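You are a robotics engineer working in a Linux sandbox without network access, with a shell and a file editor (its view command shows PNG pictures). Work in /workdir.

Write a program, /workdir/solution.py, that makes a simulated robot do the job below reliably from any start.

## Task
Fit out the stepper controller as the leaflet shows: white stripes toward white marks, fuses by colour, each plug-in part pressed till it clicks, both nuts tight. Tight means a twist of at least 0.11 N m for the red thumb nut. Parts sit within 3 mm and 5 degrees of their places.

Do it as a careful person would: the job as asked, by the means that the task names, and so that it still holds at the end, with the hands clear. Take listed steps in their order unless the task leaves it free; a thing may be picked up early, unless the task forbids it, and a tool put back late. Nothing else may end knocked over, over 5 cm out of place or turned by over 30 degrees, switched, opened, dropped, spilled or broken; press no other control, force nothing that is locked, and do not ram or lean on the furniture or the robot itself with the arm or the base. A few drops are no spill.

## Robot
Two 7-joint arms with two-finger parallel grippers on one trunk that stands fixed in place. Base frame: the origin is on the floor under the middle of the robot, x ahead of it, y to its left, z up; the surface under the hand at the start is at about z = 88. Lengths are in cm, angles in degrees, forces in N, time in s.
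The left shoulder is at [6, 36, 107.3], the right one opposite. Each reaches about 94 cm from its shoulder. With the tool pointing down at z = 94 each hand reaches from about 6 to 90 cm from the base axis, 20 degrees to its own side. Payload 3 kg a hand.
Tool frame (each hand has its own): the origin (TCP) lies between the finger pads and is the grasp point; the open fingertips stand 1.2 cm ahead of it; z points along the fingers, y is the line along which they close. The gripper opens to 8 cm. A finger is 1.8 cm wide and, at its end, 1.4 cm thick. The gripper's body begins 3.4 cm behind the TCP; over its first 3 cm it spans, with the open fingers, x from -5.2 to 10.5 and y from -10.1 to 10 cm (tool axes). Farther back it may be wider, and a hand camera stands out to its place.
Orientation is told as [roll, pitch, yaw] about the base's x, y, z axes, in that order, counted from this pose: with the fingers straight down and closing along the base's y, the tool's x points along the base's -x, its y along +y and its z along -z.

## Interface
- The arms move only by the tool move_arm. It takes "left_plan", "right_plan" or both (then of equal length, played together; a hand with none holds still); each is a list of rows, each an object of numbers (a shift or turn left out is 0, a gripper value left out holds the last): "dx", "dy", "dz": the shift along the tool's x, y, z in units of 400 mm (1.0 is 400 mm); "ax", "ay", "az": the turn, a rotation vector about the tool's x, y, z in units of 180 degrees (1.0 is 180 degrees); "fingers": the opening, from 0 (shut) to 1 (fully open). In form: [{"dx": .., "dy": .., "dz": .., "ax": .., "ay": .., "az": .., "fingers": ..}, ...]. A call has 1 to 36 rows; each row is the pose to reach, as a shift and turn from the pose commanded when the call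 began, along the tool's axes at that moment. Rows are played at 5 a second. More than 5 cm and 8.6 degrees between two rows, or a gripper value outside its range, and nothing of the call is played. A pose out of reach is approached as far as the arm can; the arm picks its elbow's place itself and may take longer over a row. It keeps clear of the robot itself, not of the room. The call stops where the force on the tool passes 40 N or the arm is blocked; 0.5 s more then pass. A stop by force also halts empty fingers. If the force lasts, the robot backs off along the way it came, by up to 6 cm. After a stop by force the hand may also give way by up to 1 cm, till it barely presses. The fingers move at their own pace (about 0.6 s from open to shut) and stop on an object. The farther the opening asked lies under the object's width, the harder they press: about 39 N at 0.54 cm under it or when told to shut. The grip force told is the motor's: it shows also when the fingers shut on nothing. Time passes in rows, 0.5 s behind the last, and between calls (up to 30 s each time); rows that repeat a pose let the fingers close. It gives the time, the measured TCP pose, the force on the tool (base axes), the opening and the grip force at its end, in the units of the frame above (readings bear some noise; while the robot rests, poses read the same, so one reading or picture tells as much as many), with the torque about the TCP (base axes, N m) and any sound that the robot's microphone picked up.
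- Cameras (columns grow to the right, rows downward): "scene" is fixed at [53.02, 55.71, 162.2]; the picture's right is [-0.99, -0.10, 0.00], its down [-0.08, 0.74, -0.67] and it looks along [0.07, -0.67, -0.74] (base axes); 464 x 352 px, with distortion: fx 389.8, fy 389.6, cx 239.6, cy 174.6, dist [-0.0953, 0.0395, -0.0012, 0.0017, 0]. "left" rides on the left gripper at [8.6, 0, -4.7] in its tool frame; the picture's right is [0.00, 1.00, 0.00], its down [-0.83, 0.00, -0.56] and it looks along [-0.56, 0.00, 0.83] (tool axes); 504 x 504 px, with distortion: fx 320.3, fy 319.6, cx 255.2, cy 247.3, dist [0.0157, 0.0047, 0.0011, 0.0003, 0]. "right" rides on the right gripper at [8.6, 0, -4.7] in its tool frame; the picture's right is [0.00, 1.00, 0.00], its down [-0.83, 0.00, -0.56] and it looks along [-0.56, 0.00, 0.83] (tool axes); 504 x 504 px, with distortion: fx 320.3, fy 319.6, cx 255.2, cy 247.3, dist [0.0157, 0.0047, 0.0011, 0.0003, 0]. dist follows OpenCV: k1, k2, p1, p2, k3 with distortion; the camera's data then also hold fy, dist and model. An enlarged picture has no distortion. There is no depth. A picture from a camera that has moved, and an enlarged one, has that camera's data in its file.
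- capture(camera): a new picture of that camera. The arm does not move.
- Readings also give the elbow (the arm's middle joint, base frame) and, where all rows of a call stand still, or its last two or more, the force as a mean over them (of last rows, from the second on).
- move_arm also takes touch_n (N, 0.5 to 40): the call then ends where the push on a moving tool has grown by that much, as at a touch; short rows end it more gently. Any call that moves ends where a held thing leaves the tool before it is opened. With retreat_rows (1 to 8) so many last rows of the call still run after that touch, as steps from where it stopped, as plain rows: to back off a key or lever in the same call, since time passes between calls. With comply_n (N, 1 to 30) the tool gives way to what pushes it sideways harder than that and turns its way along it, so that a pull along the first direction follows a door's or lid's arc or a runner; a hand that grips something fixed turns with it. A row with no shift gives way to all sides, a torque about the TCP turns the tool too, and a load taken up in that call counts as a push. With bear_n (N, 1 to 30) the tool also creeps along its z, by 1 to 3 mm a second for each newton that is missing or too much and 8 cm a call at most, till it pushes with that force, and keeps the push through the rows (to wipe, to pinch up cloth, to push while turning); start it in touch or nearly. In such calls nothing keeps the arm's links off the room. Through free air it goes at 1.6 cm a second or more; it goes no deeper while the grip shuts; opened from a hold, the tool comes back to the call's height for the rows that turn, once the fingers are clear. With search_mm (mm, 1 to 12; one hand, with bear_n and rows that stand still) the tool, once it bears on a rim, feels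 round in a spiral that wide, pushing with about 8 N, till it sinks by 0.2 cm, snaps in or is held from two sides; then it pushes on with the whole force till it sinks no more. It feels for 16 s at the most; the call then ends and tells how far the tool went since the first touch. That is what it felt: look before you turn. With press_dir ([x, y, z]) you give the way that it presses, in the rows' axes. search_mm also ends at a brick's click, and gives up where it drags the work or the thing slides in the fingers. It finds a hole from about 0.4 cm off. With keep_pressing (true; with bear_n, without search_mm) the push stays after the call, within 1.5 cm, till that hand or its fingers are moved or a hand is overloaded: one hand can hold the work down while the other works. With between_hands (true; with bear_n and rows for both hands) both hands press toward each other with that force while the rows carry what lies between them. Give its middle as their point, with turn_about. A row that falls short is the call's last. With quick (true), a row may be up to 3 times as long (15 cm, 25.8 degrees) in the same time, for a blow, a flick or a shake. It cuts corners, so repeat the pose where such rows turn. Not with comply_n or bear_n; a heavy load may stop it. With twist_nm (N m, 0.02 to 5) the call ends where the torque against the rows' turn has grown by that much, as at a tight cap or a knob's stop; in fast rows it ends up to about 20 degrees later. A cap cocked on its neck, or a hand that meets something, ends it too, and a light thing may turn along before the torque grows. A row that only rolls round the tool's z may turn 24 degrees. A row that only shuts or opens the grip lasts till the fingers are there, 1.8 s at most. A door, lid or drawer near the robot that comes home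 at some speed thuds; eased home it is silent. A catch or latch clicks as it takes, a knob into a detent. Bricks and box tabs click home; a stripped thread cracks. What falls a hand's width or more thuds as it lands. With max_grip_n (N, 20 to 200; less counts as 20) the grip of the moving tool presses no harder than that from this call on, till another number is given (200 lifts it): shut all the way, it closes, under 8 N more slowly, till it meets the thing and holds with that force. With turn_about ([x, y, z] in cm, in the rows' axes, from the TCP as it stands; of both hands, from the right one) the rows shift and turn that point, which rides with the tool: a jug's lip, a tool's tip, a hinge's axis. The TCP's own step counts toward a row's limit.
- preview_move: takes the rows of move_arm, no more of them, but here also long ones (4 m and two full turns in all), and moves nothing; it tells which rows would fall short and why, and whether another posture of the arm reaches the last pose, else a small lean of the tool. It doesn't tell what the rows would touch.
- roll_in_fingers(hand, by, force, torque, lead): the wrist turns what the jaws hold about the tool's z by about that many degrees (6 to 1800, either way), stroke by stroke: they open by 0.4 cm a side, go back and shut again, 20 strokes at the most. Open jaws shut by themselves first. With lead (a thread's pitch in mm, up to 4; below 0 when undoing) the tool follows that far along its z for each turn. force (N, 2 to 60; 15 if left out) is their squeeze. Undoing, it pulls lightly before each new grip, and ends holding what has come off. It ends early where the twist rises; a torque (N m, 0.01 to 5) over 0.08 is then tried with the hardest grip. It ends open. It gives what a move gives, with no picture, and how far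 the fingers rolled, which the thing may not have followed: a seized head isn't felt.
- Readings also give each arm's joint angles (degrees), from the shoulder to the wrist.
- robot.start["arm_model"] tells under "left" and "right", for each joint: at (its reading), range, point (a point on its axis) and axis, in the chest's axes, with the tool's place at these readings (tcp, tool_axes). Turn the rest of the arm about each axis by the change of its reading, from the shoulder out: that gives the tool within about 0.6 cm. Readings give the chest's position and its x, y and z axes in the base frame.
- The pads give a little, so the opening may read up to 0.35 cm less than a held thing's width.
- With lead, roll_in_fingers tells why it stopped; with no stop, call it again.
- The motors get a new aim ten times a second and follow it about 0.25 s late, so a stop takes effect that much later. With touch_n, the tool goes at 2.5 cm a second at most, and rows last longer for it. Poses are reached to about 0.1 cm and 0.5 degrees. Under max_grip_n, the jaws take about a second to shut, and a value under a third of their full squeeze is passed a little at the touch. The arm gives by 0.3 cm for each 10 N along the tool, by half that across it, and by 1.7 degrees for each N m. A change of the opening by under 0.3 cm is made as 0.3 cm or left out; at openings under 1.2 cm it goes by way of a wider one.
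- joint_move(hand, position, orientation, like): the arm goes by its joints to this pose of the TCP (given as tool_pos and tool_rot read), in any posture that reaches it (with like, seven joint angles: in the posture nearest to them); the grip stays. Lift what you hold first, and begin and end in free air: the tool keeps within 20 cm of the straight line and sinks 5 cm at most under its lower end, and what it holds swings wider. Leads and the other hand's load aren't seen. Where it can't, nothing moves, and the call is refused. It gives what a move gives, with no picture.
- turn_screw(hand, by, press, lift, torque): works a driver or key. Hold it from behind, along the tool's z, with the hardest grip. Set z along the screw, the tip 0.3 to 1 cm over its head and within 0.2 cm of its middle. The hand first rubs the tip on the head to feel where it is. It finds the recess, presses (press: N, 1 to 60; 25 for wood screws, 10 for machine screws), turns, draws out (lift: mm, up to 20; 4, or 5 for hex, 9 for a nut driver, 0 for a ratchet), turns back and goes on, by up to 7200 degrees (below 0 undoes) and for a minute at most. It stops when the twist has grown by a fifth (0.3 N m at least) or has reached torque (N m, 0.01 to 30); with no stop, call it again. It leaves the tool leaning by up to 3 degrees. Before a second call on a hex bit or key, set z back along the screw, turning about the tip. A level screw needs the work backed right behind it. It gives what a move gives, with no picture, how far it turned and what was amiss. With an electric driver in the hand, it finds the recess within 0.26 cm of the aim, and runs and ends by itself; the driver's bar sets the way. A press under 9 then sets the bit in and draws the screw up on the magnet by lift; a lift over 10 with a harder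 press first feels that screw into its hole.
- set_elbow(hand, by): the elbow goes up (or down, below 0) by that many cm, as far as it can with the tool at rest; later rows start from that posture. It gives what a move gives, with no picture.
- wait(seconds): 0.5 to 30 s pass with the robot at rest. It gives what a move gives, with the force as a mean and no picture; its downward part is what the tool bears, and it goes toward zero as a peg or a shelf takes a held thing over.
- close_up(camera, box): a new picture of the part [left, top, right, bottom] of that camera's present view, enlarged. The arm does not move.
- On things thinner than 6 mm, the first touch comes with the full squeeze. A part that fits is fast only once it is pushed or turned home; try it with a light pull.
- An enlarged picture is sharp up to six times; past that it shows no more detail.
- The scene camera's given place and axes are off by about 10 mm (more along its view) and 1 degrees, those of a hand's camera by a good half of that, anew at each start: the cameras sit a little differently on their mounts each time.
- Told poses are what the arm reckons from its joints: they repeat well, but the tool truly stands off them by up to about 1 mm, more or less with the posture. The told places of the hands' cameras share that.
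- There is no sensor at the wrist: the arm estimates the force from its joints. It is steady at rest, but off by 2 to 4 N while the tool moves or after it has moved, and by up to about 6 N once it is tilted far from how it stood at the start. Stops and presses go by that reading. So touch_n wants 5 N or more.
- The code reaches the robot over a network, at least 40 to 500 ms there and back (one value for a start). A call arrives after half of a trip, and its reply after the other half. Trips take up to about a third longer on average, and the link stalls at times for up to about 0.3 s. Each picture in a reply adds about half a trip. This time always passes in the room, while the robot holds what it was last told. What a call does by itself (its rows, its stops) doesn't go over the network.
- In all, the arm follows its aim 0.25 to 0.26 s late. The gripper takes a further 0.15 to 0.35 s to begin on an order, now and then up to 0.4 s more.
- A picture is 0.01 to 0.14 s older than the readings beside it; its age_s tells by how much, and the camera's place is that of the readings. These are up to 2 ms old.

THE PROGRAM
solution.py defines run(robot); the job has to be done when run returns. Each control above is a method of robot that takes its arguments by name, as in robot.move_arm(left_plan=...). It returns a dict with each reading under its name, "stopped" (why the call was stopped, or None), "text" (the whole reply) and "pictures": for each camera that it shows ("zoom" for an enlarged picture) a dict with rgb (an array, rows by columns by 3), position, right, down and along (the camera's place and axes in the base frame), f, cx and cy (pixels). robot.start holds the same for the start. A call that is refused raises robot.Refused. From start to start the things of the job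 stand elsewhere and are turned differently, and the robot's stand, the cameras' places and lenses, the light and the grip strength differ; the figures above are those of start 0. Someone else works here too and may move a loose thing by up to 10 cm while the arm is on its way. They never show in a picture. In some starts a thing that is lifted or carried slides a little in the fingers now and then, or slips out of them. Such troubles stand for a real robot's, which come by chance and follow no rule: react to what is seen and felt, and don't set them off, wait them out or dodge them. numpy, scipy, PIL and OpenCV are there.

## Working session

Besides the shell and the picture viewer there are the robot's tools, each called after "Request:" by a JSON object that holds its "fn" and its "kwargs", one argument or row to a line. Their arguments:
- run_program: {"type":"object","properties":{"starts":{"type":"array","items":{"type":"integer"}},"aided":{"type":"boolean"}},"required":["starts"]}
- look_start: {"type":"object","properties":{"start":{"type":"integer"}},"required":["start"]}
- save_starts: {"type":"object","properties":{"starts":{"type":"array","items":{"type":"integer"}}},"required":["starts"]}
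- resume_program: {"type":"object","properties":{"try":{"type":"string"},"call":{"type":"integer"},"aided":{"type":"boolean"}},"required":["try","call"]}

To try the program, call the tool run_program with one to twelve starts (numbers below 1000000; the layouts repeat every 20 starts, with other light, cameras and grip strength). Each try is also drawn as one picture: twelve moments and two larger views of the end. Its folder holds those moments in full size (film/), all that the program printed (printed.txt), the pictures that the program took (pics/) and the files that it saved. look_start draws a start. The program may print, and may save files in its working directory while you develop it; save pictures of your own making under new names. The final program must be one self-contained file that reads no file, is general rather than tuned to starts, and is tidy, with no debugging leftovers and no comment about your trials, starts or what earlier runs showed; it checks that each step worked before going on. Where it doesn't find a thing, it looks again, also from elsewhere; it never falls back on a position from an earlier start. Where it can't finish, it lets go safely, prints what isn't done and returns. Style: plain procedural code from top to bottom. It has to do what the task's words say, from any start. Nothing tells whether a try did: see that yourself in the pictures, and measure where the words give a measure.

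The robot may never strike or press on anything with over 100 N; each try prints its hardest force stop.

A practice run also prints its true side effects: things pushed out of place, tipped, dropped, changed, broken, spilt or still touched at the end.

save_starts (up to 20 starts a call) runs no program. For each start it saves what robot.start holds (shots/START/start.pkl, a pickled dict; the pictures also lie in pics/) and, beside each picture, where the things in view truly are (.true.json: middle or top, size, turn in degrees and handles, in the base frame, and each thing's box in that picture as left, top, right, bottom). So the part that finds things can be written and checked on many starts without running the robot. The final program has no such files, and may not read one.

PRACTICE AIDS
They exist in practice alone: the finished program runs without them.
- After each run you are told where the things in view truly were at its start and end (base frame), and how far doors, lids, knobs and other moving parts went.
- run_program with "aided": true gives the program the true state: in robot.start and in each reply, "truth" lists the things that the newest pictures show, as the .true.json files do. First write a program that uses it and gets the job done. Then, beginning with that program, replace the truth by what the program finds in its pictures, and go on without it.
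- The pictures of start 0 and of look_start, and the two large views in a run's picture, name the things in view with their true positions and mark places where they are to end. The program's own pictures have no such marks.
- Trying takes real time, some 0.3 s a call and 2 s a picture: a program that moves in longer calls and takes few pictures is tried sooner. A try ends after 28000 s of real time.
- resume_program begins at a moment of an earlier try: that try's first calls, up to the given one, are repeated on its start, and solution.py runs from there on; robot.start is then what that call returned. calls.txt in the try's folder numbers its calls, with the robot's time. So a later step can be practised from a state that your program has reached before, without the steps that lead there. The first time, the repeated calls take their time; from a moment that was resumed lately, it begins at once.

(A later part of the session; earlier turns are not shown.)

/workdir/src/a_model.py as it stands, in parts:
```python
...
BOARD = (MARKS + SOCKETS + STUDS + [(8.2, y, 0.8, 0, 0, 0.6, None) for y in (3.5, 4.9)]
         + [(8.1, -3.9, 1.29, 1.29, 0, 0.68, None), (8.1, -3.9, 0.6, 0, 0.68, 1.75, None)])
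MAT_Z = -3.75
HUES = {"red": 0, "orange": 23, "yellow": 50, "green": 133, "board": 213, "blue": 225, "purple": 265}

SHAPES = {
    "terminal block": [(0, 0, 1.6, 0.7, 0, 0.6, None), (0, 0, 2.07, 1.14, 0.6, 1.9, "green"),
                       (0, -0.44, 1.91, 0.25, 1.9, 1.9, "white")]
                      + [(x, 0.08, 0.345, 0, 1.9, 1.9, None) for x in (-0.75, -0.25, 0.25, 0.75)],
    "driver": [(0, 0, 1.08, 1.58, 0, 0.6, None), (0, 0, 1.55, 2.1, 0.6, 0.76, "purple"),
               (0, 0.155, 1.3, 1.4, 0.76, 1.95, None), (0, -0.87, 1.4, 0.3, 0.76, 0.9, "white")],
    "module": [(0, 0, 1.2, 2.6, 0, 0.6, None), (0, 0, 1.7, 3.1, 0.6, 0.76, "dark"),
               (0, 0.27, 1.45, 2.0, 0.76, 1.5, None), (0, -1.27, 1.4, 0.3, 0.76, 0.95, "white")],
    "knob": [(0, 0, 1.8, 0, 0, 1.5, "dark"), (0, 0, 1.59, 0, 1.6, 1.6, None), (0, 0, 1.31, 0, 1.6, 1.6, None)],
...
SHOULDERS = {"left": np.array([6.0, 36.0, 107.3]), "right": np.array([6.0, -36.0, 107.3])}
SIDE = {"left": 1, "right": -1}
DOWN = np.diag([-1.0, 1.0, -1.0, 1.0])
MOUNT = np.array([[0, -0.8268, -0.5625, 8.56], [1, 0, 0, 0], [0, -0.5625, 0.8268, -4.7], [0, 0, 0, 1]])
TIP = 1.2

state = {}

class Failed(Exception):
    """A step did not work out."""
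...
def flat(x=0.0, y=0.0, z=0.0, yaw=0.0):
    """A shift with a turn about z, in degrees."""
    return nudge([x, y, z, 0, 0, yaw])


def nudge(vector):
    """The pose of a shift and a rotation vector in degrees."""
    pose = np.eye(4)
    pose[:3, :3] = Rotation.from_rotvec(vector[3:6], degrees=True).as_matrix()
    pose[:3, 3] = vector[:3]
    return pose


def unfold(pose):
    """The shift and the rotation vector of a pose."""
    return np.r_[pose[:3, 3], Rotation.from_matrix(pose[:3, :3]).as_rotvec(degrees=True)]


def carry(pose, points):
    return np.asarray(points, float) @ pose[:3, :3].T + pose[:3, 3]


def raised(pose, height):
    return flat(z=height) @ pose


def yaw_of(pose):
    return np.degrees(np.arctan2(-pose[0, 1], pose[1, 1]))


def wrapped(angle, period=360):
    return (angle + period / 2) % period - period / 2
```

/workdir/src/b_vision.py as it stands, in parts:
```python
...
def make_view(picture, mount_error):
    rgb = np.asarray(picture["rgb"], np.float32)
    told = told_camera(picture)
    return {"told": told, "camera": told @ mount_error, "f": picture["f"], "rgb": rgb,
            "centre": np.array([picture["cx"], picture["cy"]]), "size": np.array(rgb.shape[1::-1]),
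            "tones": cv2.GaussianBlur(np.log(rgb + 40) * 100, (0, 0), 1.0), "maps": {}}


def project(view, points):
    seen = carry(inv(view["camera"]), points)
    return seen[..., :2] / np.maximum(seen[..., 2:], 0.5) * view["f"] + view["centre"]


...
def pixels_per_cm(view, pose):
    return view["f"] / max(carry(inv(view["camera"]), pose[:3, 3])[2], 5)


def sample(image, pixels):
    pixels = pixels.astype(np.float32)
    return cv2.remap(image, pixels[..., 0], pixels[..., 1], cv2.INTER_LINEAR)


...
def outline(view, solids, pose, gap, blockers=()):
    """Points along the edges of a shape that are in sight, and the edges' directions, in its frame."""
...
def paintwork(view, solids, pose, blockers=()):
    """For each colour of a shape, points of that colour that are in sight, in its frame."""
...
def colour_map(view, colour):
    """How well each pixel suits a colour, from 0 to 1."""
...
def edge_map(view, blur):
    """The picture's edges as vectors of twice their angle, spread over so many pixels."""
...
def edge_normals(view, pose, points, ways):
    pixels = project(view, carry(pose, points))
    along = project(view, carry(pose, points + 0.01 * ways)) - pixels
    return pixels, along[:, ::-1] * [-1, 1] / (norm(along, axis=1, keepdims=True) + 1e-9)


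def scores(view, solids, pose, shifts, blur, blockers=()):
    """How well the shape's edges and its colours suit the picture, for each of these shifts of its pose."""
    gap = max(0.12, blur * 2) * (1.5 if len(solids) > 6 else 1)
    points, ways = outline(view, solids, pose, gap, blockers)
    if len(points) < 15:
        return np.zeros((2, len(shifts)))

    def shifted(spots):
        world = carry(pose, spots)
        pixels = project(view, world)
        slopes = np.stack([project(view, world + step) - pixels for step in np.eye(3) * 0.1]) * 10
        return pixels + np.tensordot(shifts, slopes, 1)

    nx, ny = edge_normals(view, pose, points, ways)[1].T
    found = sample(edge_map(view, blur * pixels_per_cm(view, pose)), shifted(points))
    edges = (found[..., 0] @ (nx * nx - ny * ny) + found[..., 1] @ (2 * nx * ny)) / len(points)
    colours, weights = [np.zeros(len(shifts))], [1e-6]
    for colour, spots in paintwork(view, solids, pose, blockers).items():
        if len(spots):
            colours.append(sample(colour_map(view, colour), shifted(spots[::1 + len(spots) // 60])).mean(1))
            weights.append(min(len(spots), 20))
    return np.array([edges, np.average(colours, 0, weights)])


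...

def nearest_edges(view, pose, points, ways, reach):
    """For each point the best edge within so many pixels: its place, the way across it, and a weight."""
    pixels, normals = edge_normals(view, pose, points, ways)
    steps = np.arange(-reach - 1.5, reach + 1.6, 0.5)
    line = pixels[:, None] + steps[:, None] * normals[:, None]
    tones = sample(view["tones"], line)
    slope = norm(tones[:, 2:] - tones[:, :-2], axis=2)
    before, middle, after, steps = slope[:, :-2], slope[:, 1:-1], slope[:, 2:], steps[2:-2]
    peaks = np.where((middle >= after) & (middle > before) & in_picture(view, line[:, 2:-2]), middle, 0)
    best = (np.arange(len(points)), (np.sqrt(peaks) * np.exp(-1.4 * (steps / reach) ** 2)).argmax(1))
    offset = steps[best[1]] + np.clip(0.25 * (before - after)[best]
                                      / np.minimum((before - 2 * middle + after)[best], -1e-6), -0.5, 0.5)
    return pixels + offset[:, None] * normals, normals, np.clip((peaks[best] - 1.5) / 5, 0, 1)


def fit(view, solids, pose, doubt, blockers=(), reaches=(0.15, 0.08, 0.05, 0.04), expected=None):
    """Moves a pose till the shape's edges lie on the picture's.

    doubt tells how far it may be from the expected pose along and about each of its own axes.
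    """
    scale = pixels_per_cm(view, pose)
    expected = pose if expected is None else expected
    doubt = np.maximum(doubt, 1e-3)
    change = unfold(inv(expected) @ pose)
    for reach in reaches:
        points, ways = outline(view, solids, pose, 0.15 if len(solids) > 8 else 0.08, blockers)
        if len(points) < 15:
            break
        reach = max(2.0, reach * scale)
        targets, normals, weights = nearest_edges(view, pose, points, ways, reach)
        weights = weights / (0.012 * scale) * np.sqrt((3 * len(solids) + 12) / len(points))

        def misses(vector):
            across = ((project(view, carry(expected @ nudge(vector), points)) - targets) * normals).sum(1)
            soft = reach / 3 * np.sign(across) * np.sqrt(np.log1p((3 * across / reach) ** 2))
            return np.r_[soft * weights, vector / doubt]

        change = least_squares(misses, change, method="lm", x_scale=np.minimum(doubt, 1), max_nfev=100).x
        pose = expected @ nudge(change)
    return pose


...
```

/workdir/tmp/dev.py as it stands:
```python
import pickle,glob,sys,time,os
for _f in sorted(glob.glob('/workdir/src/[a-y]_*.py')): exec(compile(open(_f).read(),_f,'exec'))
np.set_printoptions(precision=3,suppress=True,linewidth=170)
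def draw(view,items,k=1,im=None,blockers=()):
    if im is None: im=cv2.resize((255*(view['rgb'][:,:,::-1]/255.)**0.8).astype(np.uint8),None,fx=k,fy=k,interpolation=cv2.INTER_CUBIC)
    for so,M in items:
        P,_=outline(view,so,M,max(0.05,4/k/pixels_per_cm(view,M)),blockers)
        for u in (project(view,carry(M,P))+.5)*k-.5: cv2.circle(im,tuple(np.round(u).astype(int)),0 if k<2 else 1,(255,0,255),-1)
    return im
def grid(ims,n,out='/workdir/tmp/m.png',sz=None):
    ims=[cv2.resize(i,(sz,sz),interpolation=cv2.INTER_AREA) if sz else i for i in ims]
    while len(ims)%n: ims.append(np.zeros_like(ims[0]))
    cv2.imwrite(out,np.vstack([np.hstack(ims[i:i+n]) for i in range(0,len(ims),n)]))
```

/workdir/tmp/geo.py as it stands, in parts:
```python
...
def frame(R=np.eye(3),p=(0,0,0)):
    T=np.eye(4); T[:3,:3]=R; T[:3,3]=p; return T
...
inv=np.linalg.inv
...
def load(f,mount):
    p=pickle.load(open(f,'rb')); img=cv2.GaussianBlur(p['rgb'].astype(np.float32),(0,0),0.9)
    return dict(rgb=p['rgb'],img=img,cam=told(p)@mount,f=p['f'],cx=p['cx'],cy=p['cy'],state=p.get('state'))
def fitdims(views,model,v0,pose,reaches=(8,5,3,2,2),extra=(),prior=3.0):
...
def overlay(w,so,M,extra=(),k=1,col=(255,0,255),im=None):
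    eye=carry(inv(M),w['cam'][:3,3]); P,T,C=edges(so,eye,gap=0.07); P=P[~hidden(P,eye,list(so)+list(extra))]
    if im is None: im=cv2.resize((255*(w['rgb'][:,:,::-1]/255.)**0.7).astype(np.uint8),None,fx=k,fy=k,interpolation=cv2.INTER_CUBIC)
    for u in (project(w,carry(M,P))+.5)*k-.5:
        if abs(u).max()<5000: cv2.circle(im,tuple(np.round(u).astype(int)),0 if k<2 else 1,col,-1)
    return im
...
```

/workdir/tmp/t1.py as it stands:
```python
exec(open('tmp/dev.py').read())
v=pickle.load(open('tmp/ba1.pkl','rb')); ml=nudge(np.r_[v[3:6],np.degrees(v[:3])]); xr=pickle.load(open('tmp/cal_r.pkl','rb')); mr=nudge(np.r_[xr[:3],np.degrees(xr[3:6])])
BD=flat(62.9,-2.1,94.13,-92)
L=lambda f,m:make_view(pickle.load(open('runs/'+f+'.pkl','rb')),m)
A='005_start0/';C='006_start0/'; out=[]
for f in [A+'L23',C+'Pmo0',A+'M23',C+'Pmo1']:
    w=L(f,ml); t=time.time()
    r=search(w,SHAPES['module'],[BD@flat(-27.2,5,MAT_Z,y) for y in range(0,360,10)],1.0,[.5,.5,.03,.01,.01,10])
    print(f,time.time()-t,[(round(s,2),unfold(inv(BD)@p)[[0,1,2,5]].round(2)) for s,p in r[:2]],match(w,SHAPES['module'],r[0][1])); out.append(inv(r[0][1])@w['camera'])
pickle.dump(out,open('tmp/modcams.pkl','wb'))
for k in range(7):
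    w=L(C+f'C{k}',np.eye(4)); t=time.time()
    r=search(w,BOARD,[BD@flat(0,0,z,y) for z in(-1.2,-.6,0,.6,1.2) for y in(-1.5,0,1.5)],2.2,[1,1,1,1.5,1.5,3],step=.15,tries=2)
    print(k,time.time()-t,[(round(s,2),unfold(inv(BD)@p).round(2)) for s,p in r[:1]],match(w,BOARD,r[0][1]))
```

View /workdir/tmp/m.png

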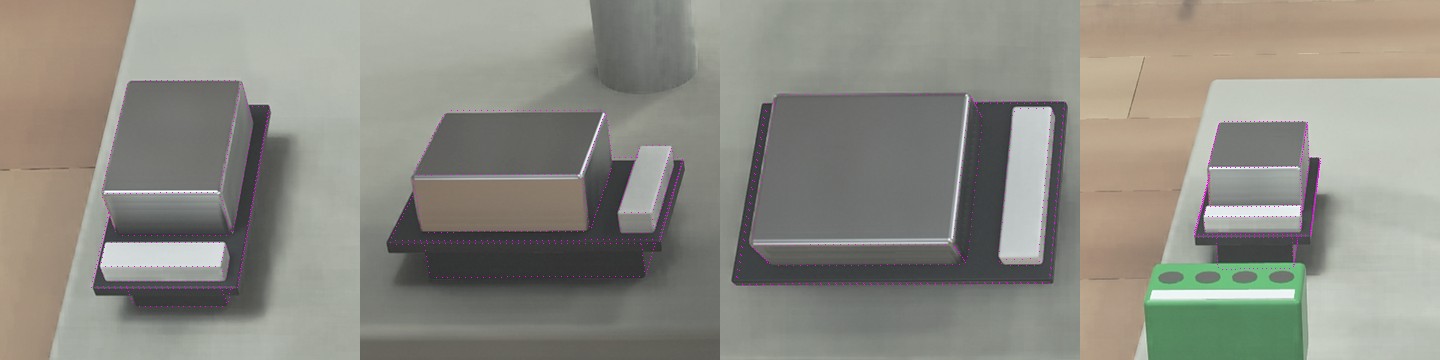

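```bash
cd /workdir; python3 - <<'E'
s=open('src/b_vision.py').read()
a=s.index('def scores('); b=s.index('def nearest_edges(')
s=s[:a]+'''def moved(pose, anchor, change):
    """The pose after a shift and turn that are told in the anchor's frame."""
    return anchor @ nudge(change) @ inv(anchor) @ pose


def scores(view, solids, pose, anchor, changes, blur, blockers=()):
    """How well the shape's edges and its colours suit the picture after each of these small changes."""
    points, ways = outline(view, solids, pose, max(0.12, blur * 2) * (1.5 if len(solids) > 12 else 1), blockers)
    if len(points) < 15:
        return np.zeros((2, len(changes)))
    tweaked = [moved(pose, anchor, step) for step in np.eye(6) * 0.1]

    def shifted(spots):
        pixels = project(view, carry(pose, spots))
        slopes = np.stack([project(view, carry(other, spots)) - pixels for other in tweaked]) * 10
        return pixels.astype(np.float32) + np.tensordot(changes.astype(np.float32), slopes.astype(np.float32), 1)

    nx, ny = edge_normals(view, pose, points, ways)[1].T
    found = sample(edge_map(view, blur * pixels_per_cm(view, pose)), shifted(points))
    edges = (found[..., 0] @ (nx * nx - ny * ny) + found[..., 1] @ (2 * nx * ny)) / len(points)
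    colours, weights = [np.zeros(len(changes))], [1e-6]
    for colour, spots in paintwork(view, solids, pose, blockers).items():
        if len(spots):
            colours.append(sample(colour_map(view, colour), shifted(spots[::1 + len(spots) // 60])).mean(1))
            weights.append(min(len(spots), 20))
    return np.array([edges, np.average(colours, 0, weights)])


def merit(view, solids, pose, blockers=()):
    """How well a shape at this pose suits the picture, up to 1."""
    edges, colours = scores(view, solids, pose, pose, np.zeros((1, 6)), 0.035, blockers)[:, 0]
    return max(edges, 0) * (0.3 + 0.7 * colours)


'''+s[b:]
a=s.index('def fit(')
s=s[:a]+'''def fit(view, solids, pose, doubt, blockers=(), anchor=None, expected=None):
    """Moves a pose, by a millimetre or so, till the shape's edges lie on the picture's.

    doubt tells how far it may be from the expected pose along and about each axis of the anchor.
    """
    scale = pixels_per_cm(view, pose)
    anchor = flat(*pose[:3, 3]) if anchor is None else anchor
    expected = pose if expected is None else expected
    doubt = np.maximum(doubt, 1e-3)
    change = unfold(inv(anchor) @ pose @ inv(expected) @ anchor)
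    for reach in (0.08, 0.06, 0.04, 0.04):
        points, ways = outline(view, solids, pose, 0.15 if len(solids) > 12 else 0.08, blockers)
        if len(points) < 15:
            break
        reach = max(2.0, reach * scale)
        targets, normals, weights = nearest_edges(view, pose, points, ways, reach)
        weights = weights / (0.012 * scale) * np.sqrt((2 * len(solids) + 20) / len(points))

        def misses(vector):
            across = ((project(view, carry(moved(expected, anchor, vector), points)) - targets) * normals).sum(1)
            soft = reach / 3 * np.sign(across) * np.sqrt(np.log1p((3 * across / reach) ** 2))
            return np.r_[soft * weights, vector / doubt]

        change = least_squares(misses, change, x_scale=doubt, diff_step=None, max_nfev=10).x
        pose = moved(expected, anchor, change)
    return pose


def climb(view, solids, pose, spread, blockers=(), anchor=None):
    """Tries ever smaller random changes of a pose and keeps those that suit the picture best."""
    chance = np.random.default_rng(1)
    for blur, share in ((0.08, 1.0), (0.06, 0.6), (0.04, 0.35), (0.03, 0.15)):
        about = flat(*pose[:3, 3]) if anchor is None else anchor
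        changes = np.r_[np.zeros((1, 6)), chance.normal(size=(1200, 6)) * spread * share]
        score = [1, 0.5] @ scores(view, solids, pose, about, changes, blur, blockers)
        pose = moved(pose, about, changes[score.argmax()])
    return pose


def search(view, solids, guesses, span, spread, blockers=(), step=0.1, tries=4):
    """Slides each guess over a level square, refines the best ones and gives (merit, pose), best first."""
    line = np.arange(-span, span + step / 2, step)
    changes = np.array([(x, y, 0, 0, 0, 0) for x in line for y in line])
    rough = []
    for guess in guesses:
        score = [1, 0.5] @ scores(view, solids, guess, flat(*guess[:3, 3]), changes, 0.8 * step, blockers)
        rough.append((score.max(), nudge(changes[score.argmax()]) @ guess))
    found = []
    for _, pose in sorted(rough, key=lambda item: -item[0])[:tries]:
        pose = climb(view, solids, pose, spread, blockers)
        pose = fit(view, solids, pose, 2 * np.array(spread), blockers)
        found.append((merit(view, solids, pose, blockers), pose))
    return sorted(found, key=lambda item: -item[0])


'''
s=s.replace(", diff_step=None","")
open('src/b_vision.py','w').write(s)
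s=open('src/a_model.py').read()
s=s.replace('''               (0, 0.155, 1.3, 1.4, 0.76, 1.95, None), (0, -0.87, 1.4, 0.3, 0.76, 0.9, "white")],''','''               (0, 0.155, 1.3, 1.4, 0.76, 0.95, None), (0, -0.87, 1.4, 0.3, 0.76, 0.9, "white")]
              + [(x * 0.295, 0.155, 0.12, 1.4, 0.95, 1.95, None) for x in range(-2, 3)],''')
s=s.replace('''(0, 0, 1.7, 3.1, 0.6, 0.76, "dark"),
               (0, 0.27, 1.45, 2.0, 0.76, 1.5, None), (0, -1.27, 1.4, 0.3, 0.76, 0.95, "white")]''','''(0, 0, 1.8, 3.15, 0.6, 0.76, "dark"),
               (0, 0.25, 1.46, 1.96, 0.76, 1.52, None), (0, -1.28, 1.5, 0.4, 0.76, 1.0, "white")]''')
open('src/a_model.py','w').write(s)
E
cat > tmp/m7.py <<'E'
exec(open('tmp/t1.py').read().split('for f in')[0])
import geo
cams=[];ims=[];files=[A+'L02',C+'Pd20',A+'M02',C+'Pd21',A+'L01',A+'M01',A+'L00',A+'M03']
for f,xy in zip(files,[(-22.6,-4.7)]*4+[(-18,-4.7)]*2+[(-13.4,-4.7),(-27.2,-4.7)]):
    w=L(f,ml); t=time.time(); so=SHAPES['driver']
    r=search(w,so,[BD@flat(*xy,MAT_Z,y) for y in range(0,360,10)],1.0,[.08,.08,.02,0,0,4])
    print(f,round(time.time()-t,1),[(round(s,2),unfold(inv(BD)@p)[[0,1,2,5]].round(2).tolist()) for s,p in r[:4:3]]); cams.append(inv(r[0][1])@w['camera'])
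views=[geo.load('runs/'+f+'.pkl',np.eye(4)) for f in files]
for w,c in zip(views,cams): w['cam']=c
model=lambda v:[(0,0,v[0],v[1],0,v[2]),(0,0,v[3],v[4],v[2],v[5]),(0,v[6],v[7],v[8],v[5],v[14]),(0,v[10],v[11],v[12],v[5],v[13])]+[(k*v[15],v[6],v[16],v[8],v[14],v[9]) for k in range(-2,3)]
v=np.array([1.08,1.58,.6,1.55,2.1,.76,.155,1.3,1.4,1.95,-.87,1.4,.3,.9,.95,.295,.12])
for reach in [(4,3),(3,2),(2,2)]:
    v,e=geo.fitdims(views,model,v,lambda x:np.eye(4),reaches=reach,prior=10)
    for w in views:
        so=model(v); r,e=geo.fitdims([w],lambda x:so,[0,0,0],lambda x:geo.flat(x[0],x[1],0,x[2]*10),reaches=reach,prior=np.array([1,1,20])); w['cam']=inv(geo.flat(r[0],r[1],0,r[2]*10))@w['cam']
print(v)
for w in views[:4]:
    im=geo.overlay(w,model(v),np.eye(4),k=1); c=np.clip(geo.project(w,[0,0,1]),150,354).astype(int); ims.append(cv2.resize(im[c[1]-150:c[1]+150,c[0]-150:c[0]+150][::-1,::-1],(400,400)))
grid(ims,4)
E
PYTHONPATH=tmp python3 tmp/m7.py
```

```text
Traceback (most recent call last):
  File "/workdir/tmp/m7.py", line 1, in <module>
    exec(open('tmp/t1.py').read().split('for f in')[0])
    ~~~~^^^^^^^^^^^^^^^^^^^^^^^^^^^^^^^^^^^^^^^^^^^^^^^
  File "<string>", line 1, in <module>
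  File "<string>", line 2, in <module>
  File "/workdir/src/a_model.py", line 7, in <module>
    import cv2
ModuleNotFoundError: No module named 'cv2'
```

View /workdir/tmp/m.png

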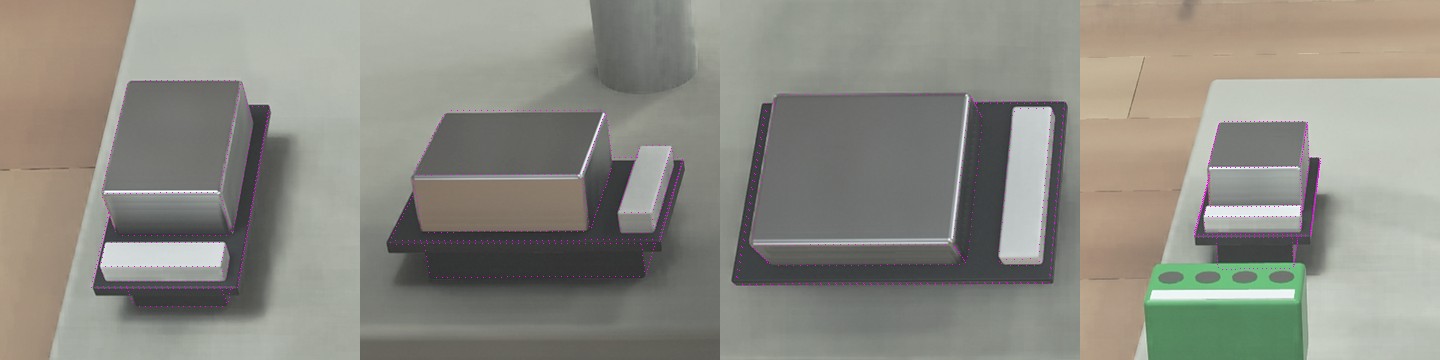

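```bash
cd /workdir; rm -f tmp/m.png; python3 tmp/m7.py
```

```text
005_start0/L02 1.6 [(np.float64(0.66), [-22.62, -4.72, -3.79, -0.17]), (np.float64(0.35), [-22.71, -4.41, -3.76, -173.16])]
006_start0/Pd20 1.2 [(np.float64(0.47), [-22.67, -4.68, -3.76, 0.78]), (np.float64(0.45), [-22.58, -4.71, -3.79, 2.57])]
005_start0/M02 1.2 [(np.float64(0.65), [-22.57, -4.74, -3.78, 1.05]), (np.float64(0.35), [-22.59, -4.4, -3.76, 179.93])]
006_start0/Pd21 1.4 [(np.float64(0.63), [-22.58, -4.74, -3.77, -0.98]), (np.float64(0.41), [-22.57, -4.43, -3.76, 179.32])]
005_start0/L01 1.3 [(np.float64(0.6), [-17.99, -4.75, -3.72, 89.85]), (np.float64(0.31), [-18.32, -4.74, -3.74, -90.2])]
005_start0/M01 1.2 [(np.float64(0.54), [-17.96, -4.73, -3.79, 88.51]), (np.float64(0.24), [-18.28, -4.71, -3.76, -90.39])]
005_start0/L00 1.2 [(np.float64(0.66), [-13.41, -4.73, -3.76, 0.45]), (np.float64(0.29), [-13.41, -4.41, -3.77, -179.26])]
005_start0/M03 1.3 [(np.float64(0.57), [-27.17, -4.73, -3.81, -90.6]), (np.float64(0.26), [-26.85, -4.74, -3.82, 89.75])]
[ 1.098  1.602  0.579  1.548  2.097  0.741  0.154  1.301  1.394  1.927 -0.871  1.399  0.3    0.875  0.96   0.295  0.117]
```

View /workdir/tmp/m.png

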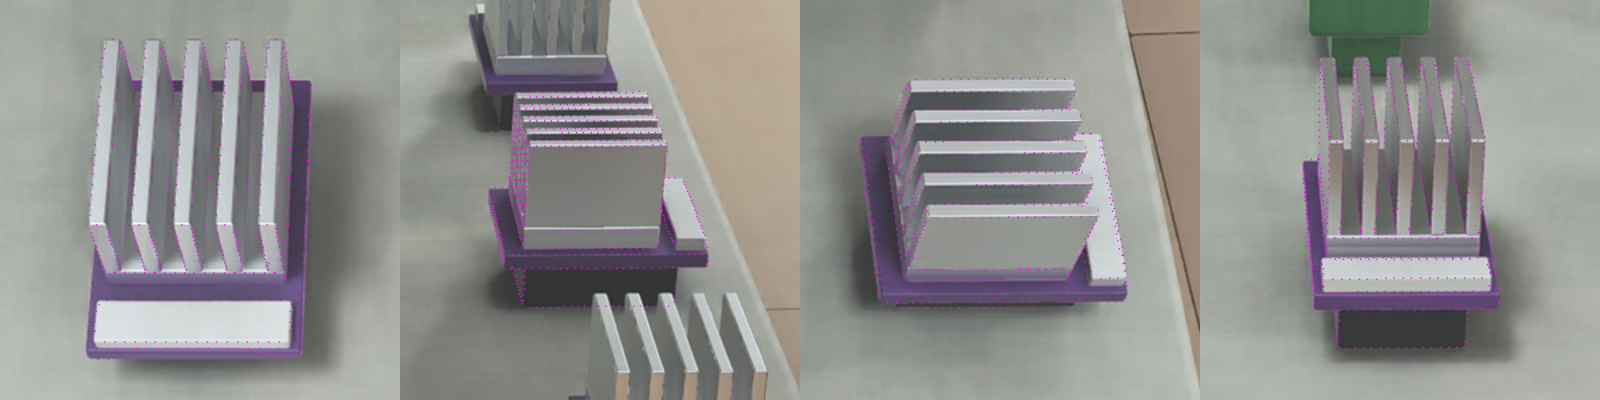

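```bash
cd /workdir; python3 - <<'E'
s=open('src/b_vision.py').read()
a=s.index('def search(')
s=s[:a]+'''def slide(view, solids, guesses, span, step=0.1, blockers=()):
    """Slides each guess over a level square and gives the poses where they suit best, best first."""
    line = np.arange(-span, span + step / 2, step)
    changes = np.array([(x, y, 0, 0, 0, 0) for x in line for y in line])
    rough = []
    for guess in guesses:
        score = [1, 0.5] @ scores(view, solids, guess, flat(*guess[:3, 3]), changes, 0.8 * step, blockers)
        rough.append((score.max(), nudge(changes[score.argmax()]) @ guess))
    return [pose for _, pose in sorted(rough, key=lambda item: -item[0])]


def refine(view, solids, poses, spread, blockers=()):
    """Fits each of the rough poses and gives the best as (merit, pose)."""
    found = []
    for pose in poses:
        pose = fit(view, solids, climb(view, solids, pose, spread, blockers), 2 * np.array(spread), blockers)
        found.append((merit(view, solids, pose, blockers), pose))
    return max(found, key=lambda item: item[0])


'''
open('src/b_vision.py','w').write(s)
s=open('src/a_model.py').read()
s=s.replace("MAT_Z = -3.75\n","HOUSING = [(0, 0, 19.6, 12.4, -3.75, 0, None)]\nMAT_Z = -3.75\nMAT_X, MAT_Y = (-29.0, 29.0), (-6.5, 13.0)\n")
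s=s.replace("TIP = 1.2\n","TIP = 1.2\nARM_REACH = 70.9\n")
open('src/a_model.py','w').write(s)
E
cat > src/c_motion.py <<'E'
# ---------------------------------------------------------------- moving and looking

def call(control, **arguments):
    state["reply"] = getattr(state["robot"], control)(**arguments)
    return state["reply"]


def measured(hand):
    pose = np.eye(4)
    pose[:3, :3] = Rotation.from_euler("xyz", state["reply"][hand + "_tool_rot"], degrees=True).as_matrix()
    pose[:3, 3] = state["reply"][hand + "_tool_pos"]
    return pose @ DOWN


def opening(hand):
    return state["reply"][hand + "_gripper_width"]


def aim(hand):
    return state[hand]["aim"]


def other(hand):
    return "left" if hand == "right" else "right"


def wrist_turn(hand, pose):
    """The tool's heading, counted within the turn that this wrist can make."""
    middle = -65 * SIDE[hand]
    return middle + wrapped(yaw_of(pose) - middle)


def stretch(hand, pose):
    """How far the wrist lies from the shoulder."""
    axis = pose[:3, 2]
    away = pose[:3, 3] - 20.7 * axis - SHOULDERS[hand]
    return np.hypot(away @ axis, norm(np.cross(away, axis)) - 8.8)


def reachable(hand, pose):
    return stretch(hand, pose) <= ARM_REACH and abs(wrist_turn(hand, pose) + 65 * SIDE[hand]) <= 135


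def drawn_in(hand, pose):
    """The pose, shifted toward the shoulder as far as the arm's length needs."""
    toward = SHOULDERS[hand][:2] - pose[:2, 3]
    while stretch(hand, pose) > ARM_REACH:
        pose = flat(*(0.2 * toward / norm(toward))) @ pose
    return pose


def between(hand, start, end, pace):
    """Poses that lead from start to end, a row apart."""
    first, last = wrist_turn(hand, start), wrist_turn(hand, end)
    lean = unfold(inv(flat(yaw=-first) @ start) @ flat(yaw=-last) @ end) * [0, 0, 0, 1, 1, 1]
    shift = end[:3, 3] - start[:3, 3]
    count = int(max(norm(shift) / pace, (abs(last - first) + norm(lean)) / 8)) + 1
    poses = []
    for share in np.arange(1, count + 1) / count:
        pose = flat(yaw=share * (last - first)) @ start @ nudge(share * lean)
        pose[:3, 3] = start[:3, 3] + share * shift
        poses.append(pose)
    return poses


def move(hand, waypoints, fingers=None, pace=4.0, **options):
    """Leads the tool through the waypoints. Tells whether it got to the last one."""
    poses = [aim(hand)]
    for waypoint in waypoints:
        poses += between(hand, poses[-1], waypoint, pace)
    for first in range(1, len(poses), 36):
        rows = []
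        for pose in poses[first:first + 36]:
            change = unfold(inv(aim(hand)) @ pose) / [40, 40, 40, 180, 180, 180]
            rows.append(dict(zip(("dx", "dy", "dz", "ax", "ay", "az"), change.tolist())))
            if fingers is not None:
                rows[-1]["fingers"] = float(np.clip(fingers / 8, 0, 1))
        reply = call("move_arm", **{hand + "_plan": rows}, **options)
        miss = unfold(inv(pose) @ measured(hand))
        if reply["stopped"] or norm(miss[:3]) > 0.6 or norm(miss[3:]) > 3 or "bear_n" in options:
            state[hand]["aim"] = measured(hand)
            return False
        state[hand]["aim"] = pose
    return True


def grip(hand, width, **options):
    move(hand, [aim(hand)], width, **options)
    return opening(hand)


def travel(hand, goal, fingers=None, hanging=0.0):
    """Goes up, across and down, with the fingertips and what hangs under them above the studs."""
    clear = state["board"][2, 3] + 5.2 + TIP + hanging
    start = aim(hand)
    ends = [drawn_in(hand, raised(pose, max(0, clear - pose[2, 3]))) for pose in (start, goal)]
    if not move(hand, [*ends, goal], fingers):
        raise Failed(f"the {hand} hand did not get where it was sent")


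def park(hand):
    """Takes a hand out of the other's way."""
    rest = flat(36, 46 * SIDE[hand], 116, -45 * SIDE[hand]) @ DOWN
    if norm(aim(hand)[:3, 3] - rest[:3, 3]) > 3:
        move(hand, [drawn_in(hand, raised(aim(hand), max(0, 106 - aim(hand)[2, 3]))), rest])


def camera_pose(heading, lean, target, distance):
    """The tool pose whose camera looks at the target from this far."""
    pose = flat(yaw=heading) @ nudge([0, 0, 0, *lean, 0]) @ DOWN
    pose[:3, 3] = target - carry(pose @ MOUNT, [0, 0, distance])
    return pose


def look(hand, target, half):
    """An enlarged picture of what lies within half cm of the target."""
    lens = state["robot"].start["pictures"][hand]
    seen = carry(inv(aim(hand) @ MOUNT @ state[hand]["mount"]), target)
    size = np.clip(half * lens["f"] / seen[2], 42, 250)
    middle = np.clip(seen[:2] / seen[2] * lens["f"] + [lens["cx"], lens["cy"]], size, 503 - size)
    box = np.r_[middle - size, middle + size].round().astype(int).tolist()
    view = make_view(state["robot"].close_up(camera=hand, box=box)["pictures"]["zoom"], state[hand]["mount"])
    view["tool"] = state[hand]["aim"] = view["told"] @ inv(MOUNT)
    return view


E
cat > src/d_board.py <<'E'
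# ---------------------------------------------------------------- the board and the cameras

def on_level(view, pixels, height):
    """Where these pixels' rays meet a level plane."""
    rays = np.c_[(pixels - view["centre"]) / view["f"], np.ones(len(pixels))] @ view["camera"][:3, :3].T
    eye = view["camera"][:3, 3]
    return eye + rays * ((height - eye[2]) / np.minimum(rays[:, 2], -0.05))[:, None]


def board_guesses(view, height):
    """Rough poses of the blue patches that are about as large as the circuit board."""
    blue = (cv2.blur(colour_map(view, "board"), (3, 3)) > 0.3).astype(np.uint8)
    guesses = []
    for rim in cv2.findContours(blue, cv2.RETR_EXTERNAL, cv2.CHAIN_APPROX_SIMPLE)[0]:
        points = on_level(view, rim[:, 0].astype(float), height)[:, :2].astype(np.float32)
        middle, (length, width), angle = cv2.minAreaRect(points)
        if length < width:
            length, width, angle = width, length, angle + 90
        if 13 < length < 25 and 8 < width < 16:
            guesses += [flat(*middle, height + rise, angle + turn + flip)
                        for rise in (-1.4, 0, 1.4) for turn in (-4, -2, 0, 2, 4) for flip in (0, 180)]
    return guesses


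def find_board():
    """Looks over the bench from one place after another till the board is found."""
    park("left")
    for x, y, z in ((48, -2, 120), (44, -16, 122), (44, 10, 122), (56, -8, 120), (36, -2, 122)):
        move("right", [drawn_in("right", flat(x, y, z) @ DOWN)])
        view = look("right", carry(aim("right") @ MOUNT, [0, -2, 36]), 24)
        guesses = board_guesses(view, 94.0)
        if guesses:
            score, pose = refine(view, BOARD, slide(view, BOARD, guesses, 3.0, 0.2)[:3], [0.2, 0.2, 0.4, 0.5, 0.5, 1])
            if score > 0.12:
                return flat(*pose[:3, 3], yaw_of(pose))
    raise Failed("the controller's board was not found")


def calibrate(hand):
    """Finds how this hand's camera sits on its mount, and the board's pose, from several views of the board."""
    park(other(hand))
    side, board = SIDE[hand], state["board"]
    middle = carry(board, [-1, 0.5, 0])
    sights = []
    for heading, lean, distance in ((0, (0, 0), 21), (0, (0, -22), 25), (45, (0, 0), 21), (-45, (0, 0), 21),
                                    (-90, (0, -18), 24), (-90, (0, 0), 21)):
        travel(hand, drawn_in(hand, camera_pose(yaw_of(board) + 90 + side * heading, lean, middle, distance)))
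        view = look(hand, middle, 9)
        guesses = [raised(board, rise) @ flat(yaw=turn) for rise in (-1.5, -0.75, 0, 0.75, 1.5) for turn in (-1.5, 0, 1.5)]
        score, pose = refine(view, BOARD, slide(view, BOARD, guesses, 3.0, 0.15)[:2], [0.15, 0.15, 0.3, 0.6, 0.6, 0.7])
        if score > 0.3:
            points = outline(view, BOARD, pose, 0.8)[0]
            sights.append((view, points, project(view, carry(pose, points))))
    if len(sights) < 4:
        raise Failed(f"the {hand} camera could not be checked against the board")

    def misses(vector):
        pose = board @ flat(*vector[6:])
        return np.concatenate([(project({**view, "camera": view["told"] @ nudge(vector[:6])}, carry(pose, points))
                                - pixels).ravel() for view, points, pixels in sights])

    answer = least_squares(misses, np.zeros(10), loss="soft_l1").x
    state[hand]["mount"] = nudge(answer[:6])
    state["board"] = state[hand]["board"] = board @ flat(*answer[6:])


E
cat > tmp/hooks.py <<'E'
import pickle as _pk, time as _tm, os as _os
np.set_printoptions(precision=2,suppress=True,linewidth=200)
_T0=_tm.time(); _N=[0]
def _wrap(name,post=None,pre=None):
    f=globals()[name]
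    def g(*a,**k):
        if pre: pre(*a,**k)
        r=f(*a,**k)
        if post: post(r,*a,**k)
        return r
    globals()[name]=g
def _look_post(v,hand,*a,**k):
    _N[0]+=1; v['id']=_N[0]
    cv2.imwrite(f'v{_N[0]:03d}.png',v['rgb'][:,:,::-1].astype(np.uint8))
    _pk.dump(dict(view={k:v[k] for k in('told','camera','f','centre','size','tool')},hand=hand,width=opening(hand),state={k:x for k,x in state.items() if k not in('robot','reply')}),open(f'v{_N[0]:03d}.pkl','wb'))
    print(f'  look v{_N[0]:03d} {hand} t={_tm.time()-_T0:.0f}')
_wrap('look',_look_post)
def _call_post(r,control,**k):
    h=k.get('hand') or ('left' if 'left_plan' in k else 'right')
    extra=[l for l in r['text'].split('\n') if not l.startswith(('left','right','chest','clock'))]
    if control!='move_arm' or extra or r['stopped'] or state.get('verbose') or 'bear_n' in k:
        print('   ',control,h,{a:b for a,b in k.items() if 'plan' not in a and a!='hand'},'pos',r[h+'_tool_pos'],r[h+'_tool_rot'],'F',r[h+'_contact_force'],'T',r[h+'_ft_torque'],'w',r[h+'_gripper_width'],r[h+'_finger_force'],'|',r['stopped'],extra)
_wrap('call',_call_post)
def _rel(p): return unfold(inv(state['board'])@p) if 'board' in state else unfold(p)
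def _refine_post(r,view,solids,*a,**k):
    n=[k for k,s in SHAPES.items() if s is solids]
    print('     refine',n[0] if n else 'board',round(r[0],2),_rel(r[1]))
_wrap('refine',_refine_post)
_wrap('calibrate',lambda r,h:print('  CAL',h,unfold(state[h]['mount']),unfold(state['board'])))
E
cat >> tmp/dev.py <<'E'
def loadview(run,i):
    d=glob.glob(f'/workdir/runs/{run}*')[0] if not str(run).startswith('/') else run
    s=pickle.load(open(f'{d}/v{i:03d}.pkl','rb')); v=s['view']; rgb=cv2.imread(f'{d}/v{i:03d}.png')[:,:,::-1].astype(np.float32)
    v.update(rgb=rgb,tones=cv2.GaussianBlur(np.log(rgb+40)*100,(0,0),1.0),maps={},hand=s['hand'],width=s['width'],id=i); state.clear(); state.update(s['state']); return v
E
cat > build.sh <<'E'
#!/bin/bash
# ./build.sh [dev [extra.py]]
cd /workdir; cat src/[a-z]_*.py > solution.py
if [ "$1" = dev ]; then cat tmp/hooks.py >> solution.py; [ -n "$2" ] && cat $2 >> solution.py; fi
python3 -m py_compile solution.py
E
chmod +x build.sh
cat > tmp/x1.py <<'E'
def begin(robot):
    state.update(robot=robot, reply=robot.start)
    for hand in SIDE: state[hand]={"aim":measured(hand),"mount":np.eye(4)}
def run(robot):
    begin(robot)
    state['board']=find_board()
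    for hand in('right','left'):
        calibrate(hand)
        c=carry(state['board'],[-19.5*SIDE[hand],2.5,MAT_Z+1])
        travel(hand,drawn_in(hand,camera_pose(yaw_of(state['board'])+90,(0,8),c,24))); look(hand,c,12)
    c=carry(state['board'],[0,11,MAT_Z+1])
    travel(hand,drawn_in(hand,camera_pose(yaw_of(state['board'])+90,(0,0),c,27))); look(hand,c,12)
E
./build.sh dev tmp/x1.py
```

```text
(no output)
```

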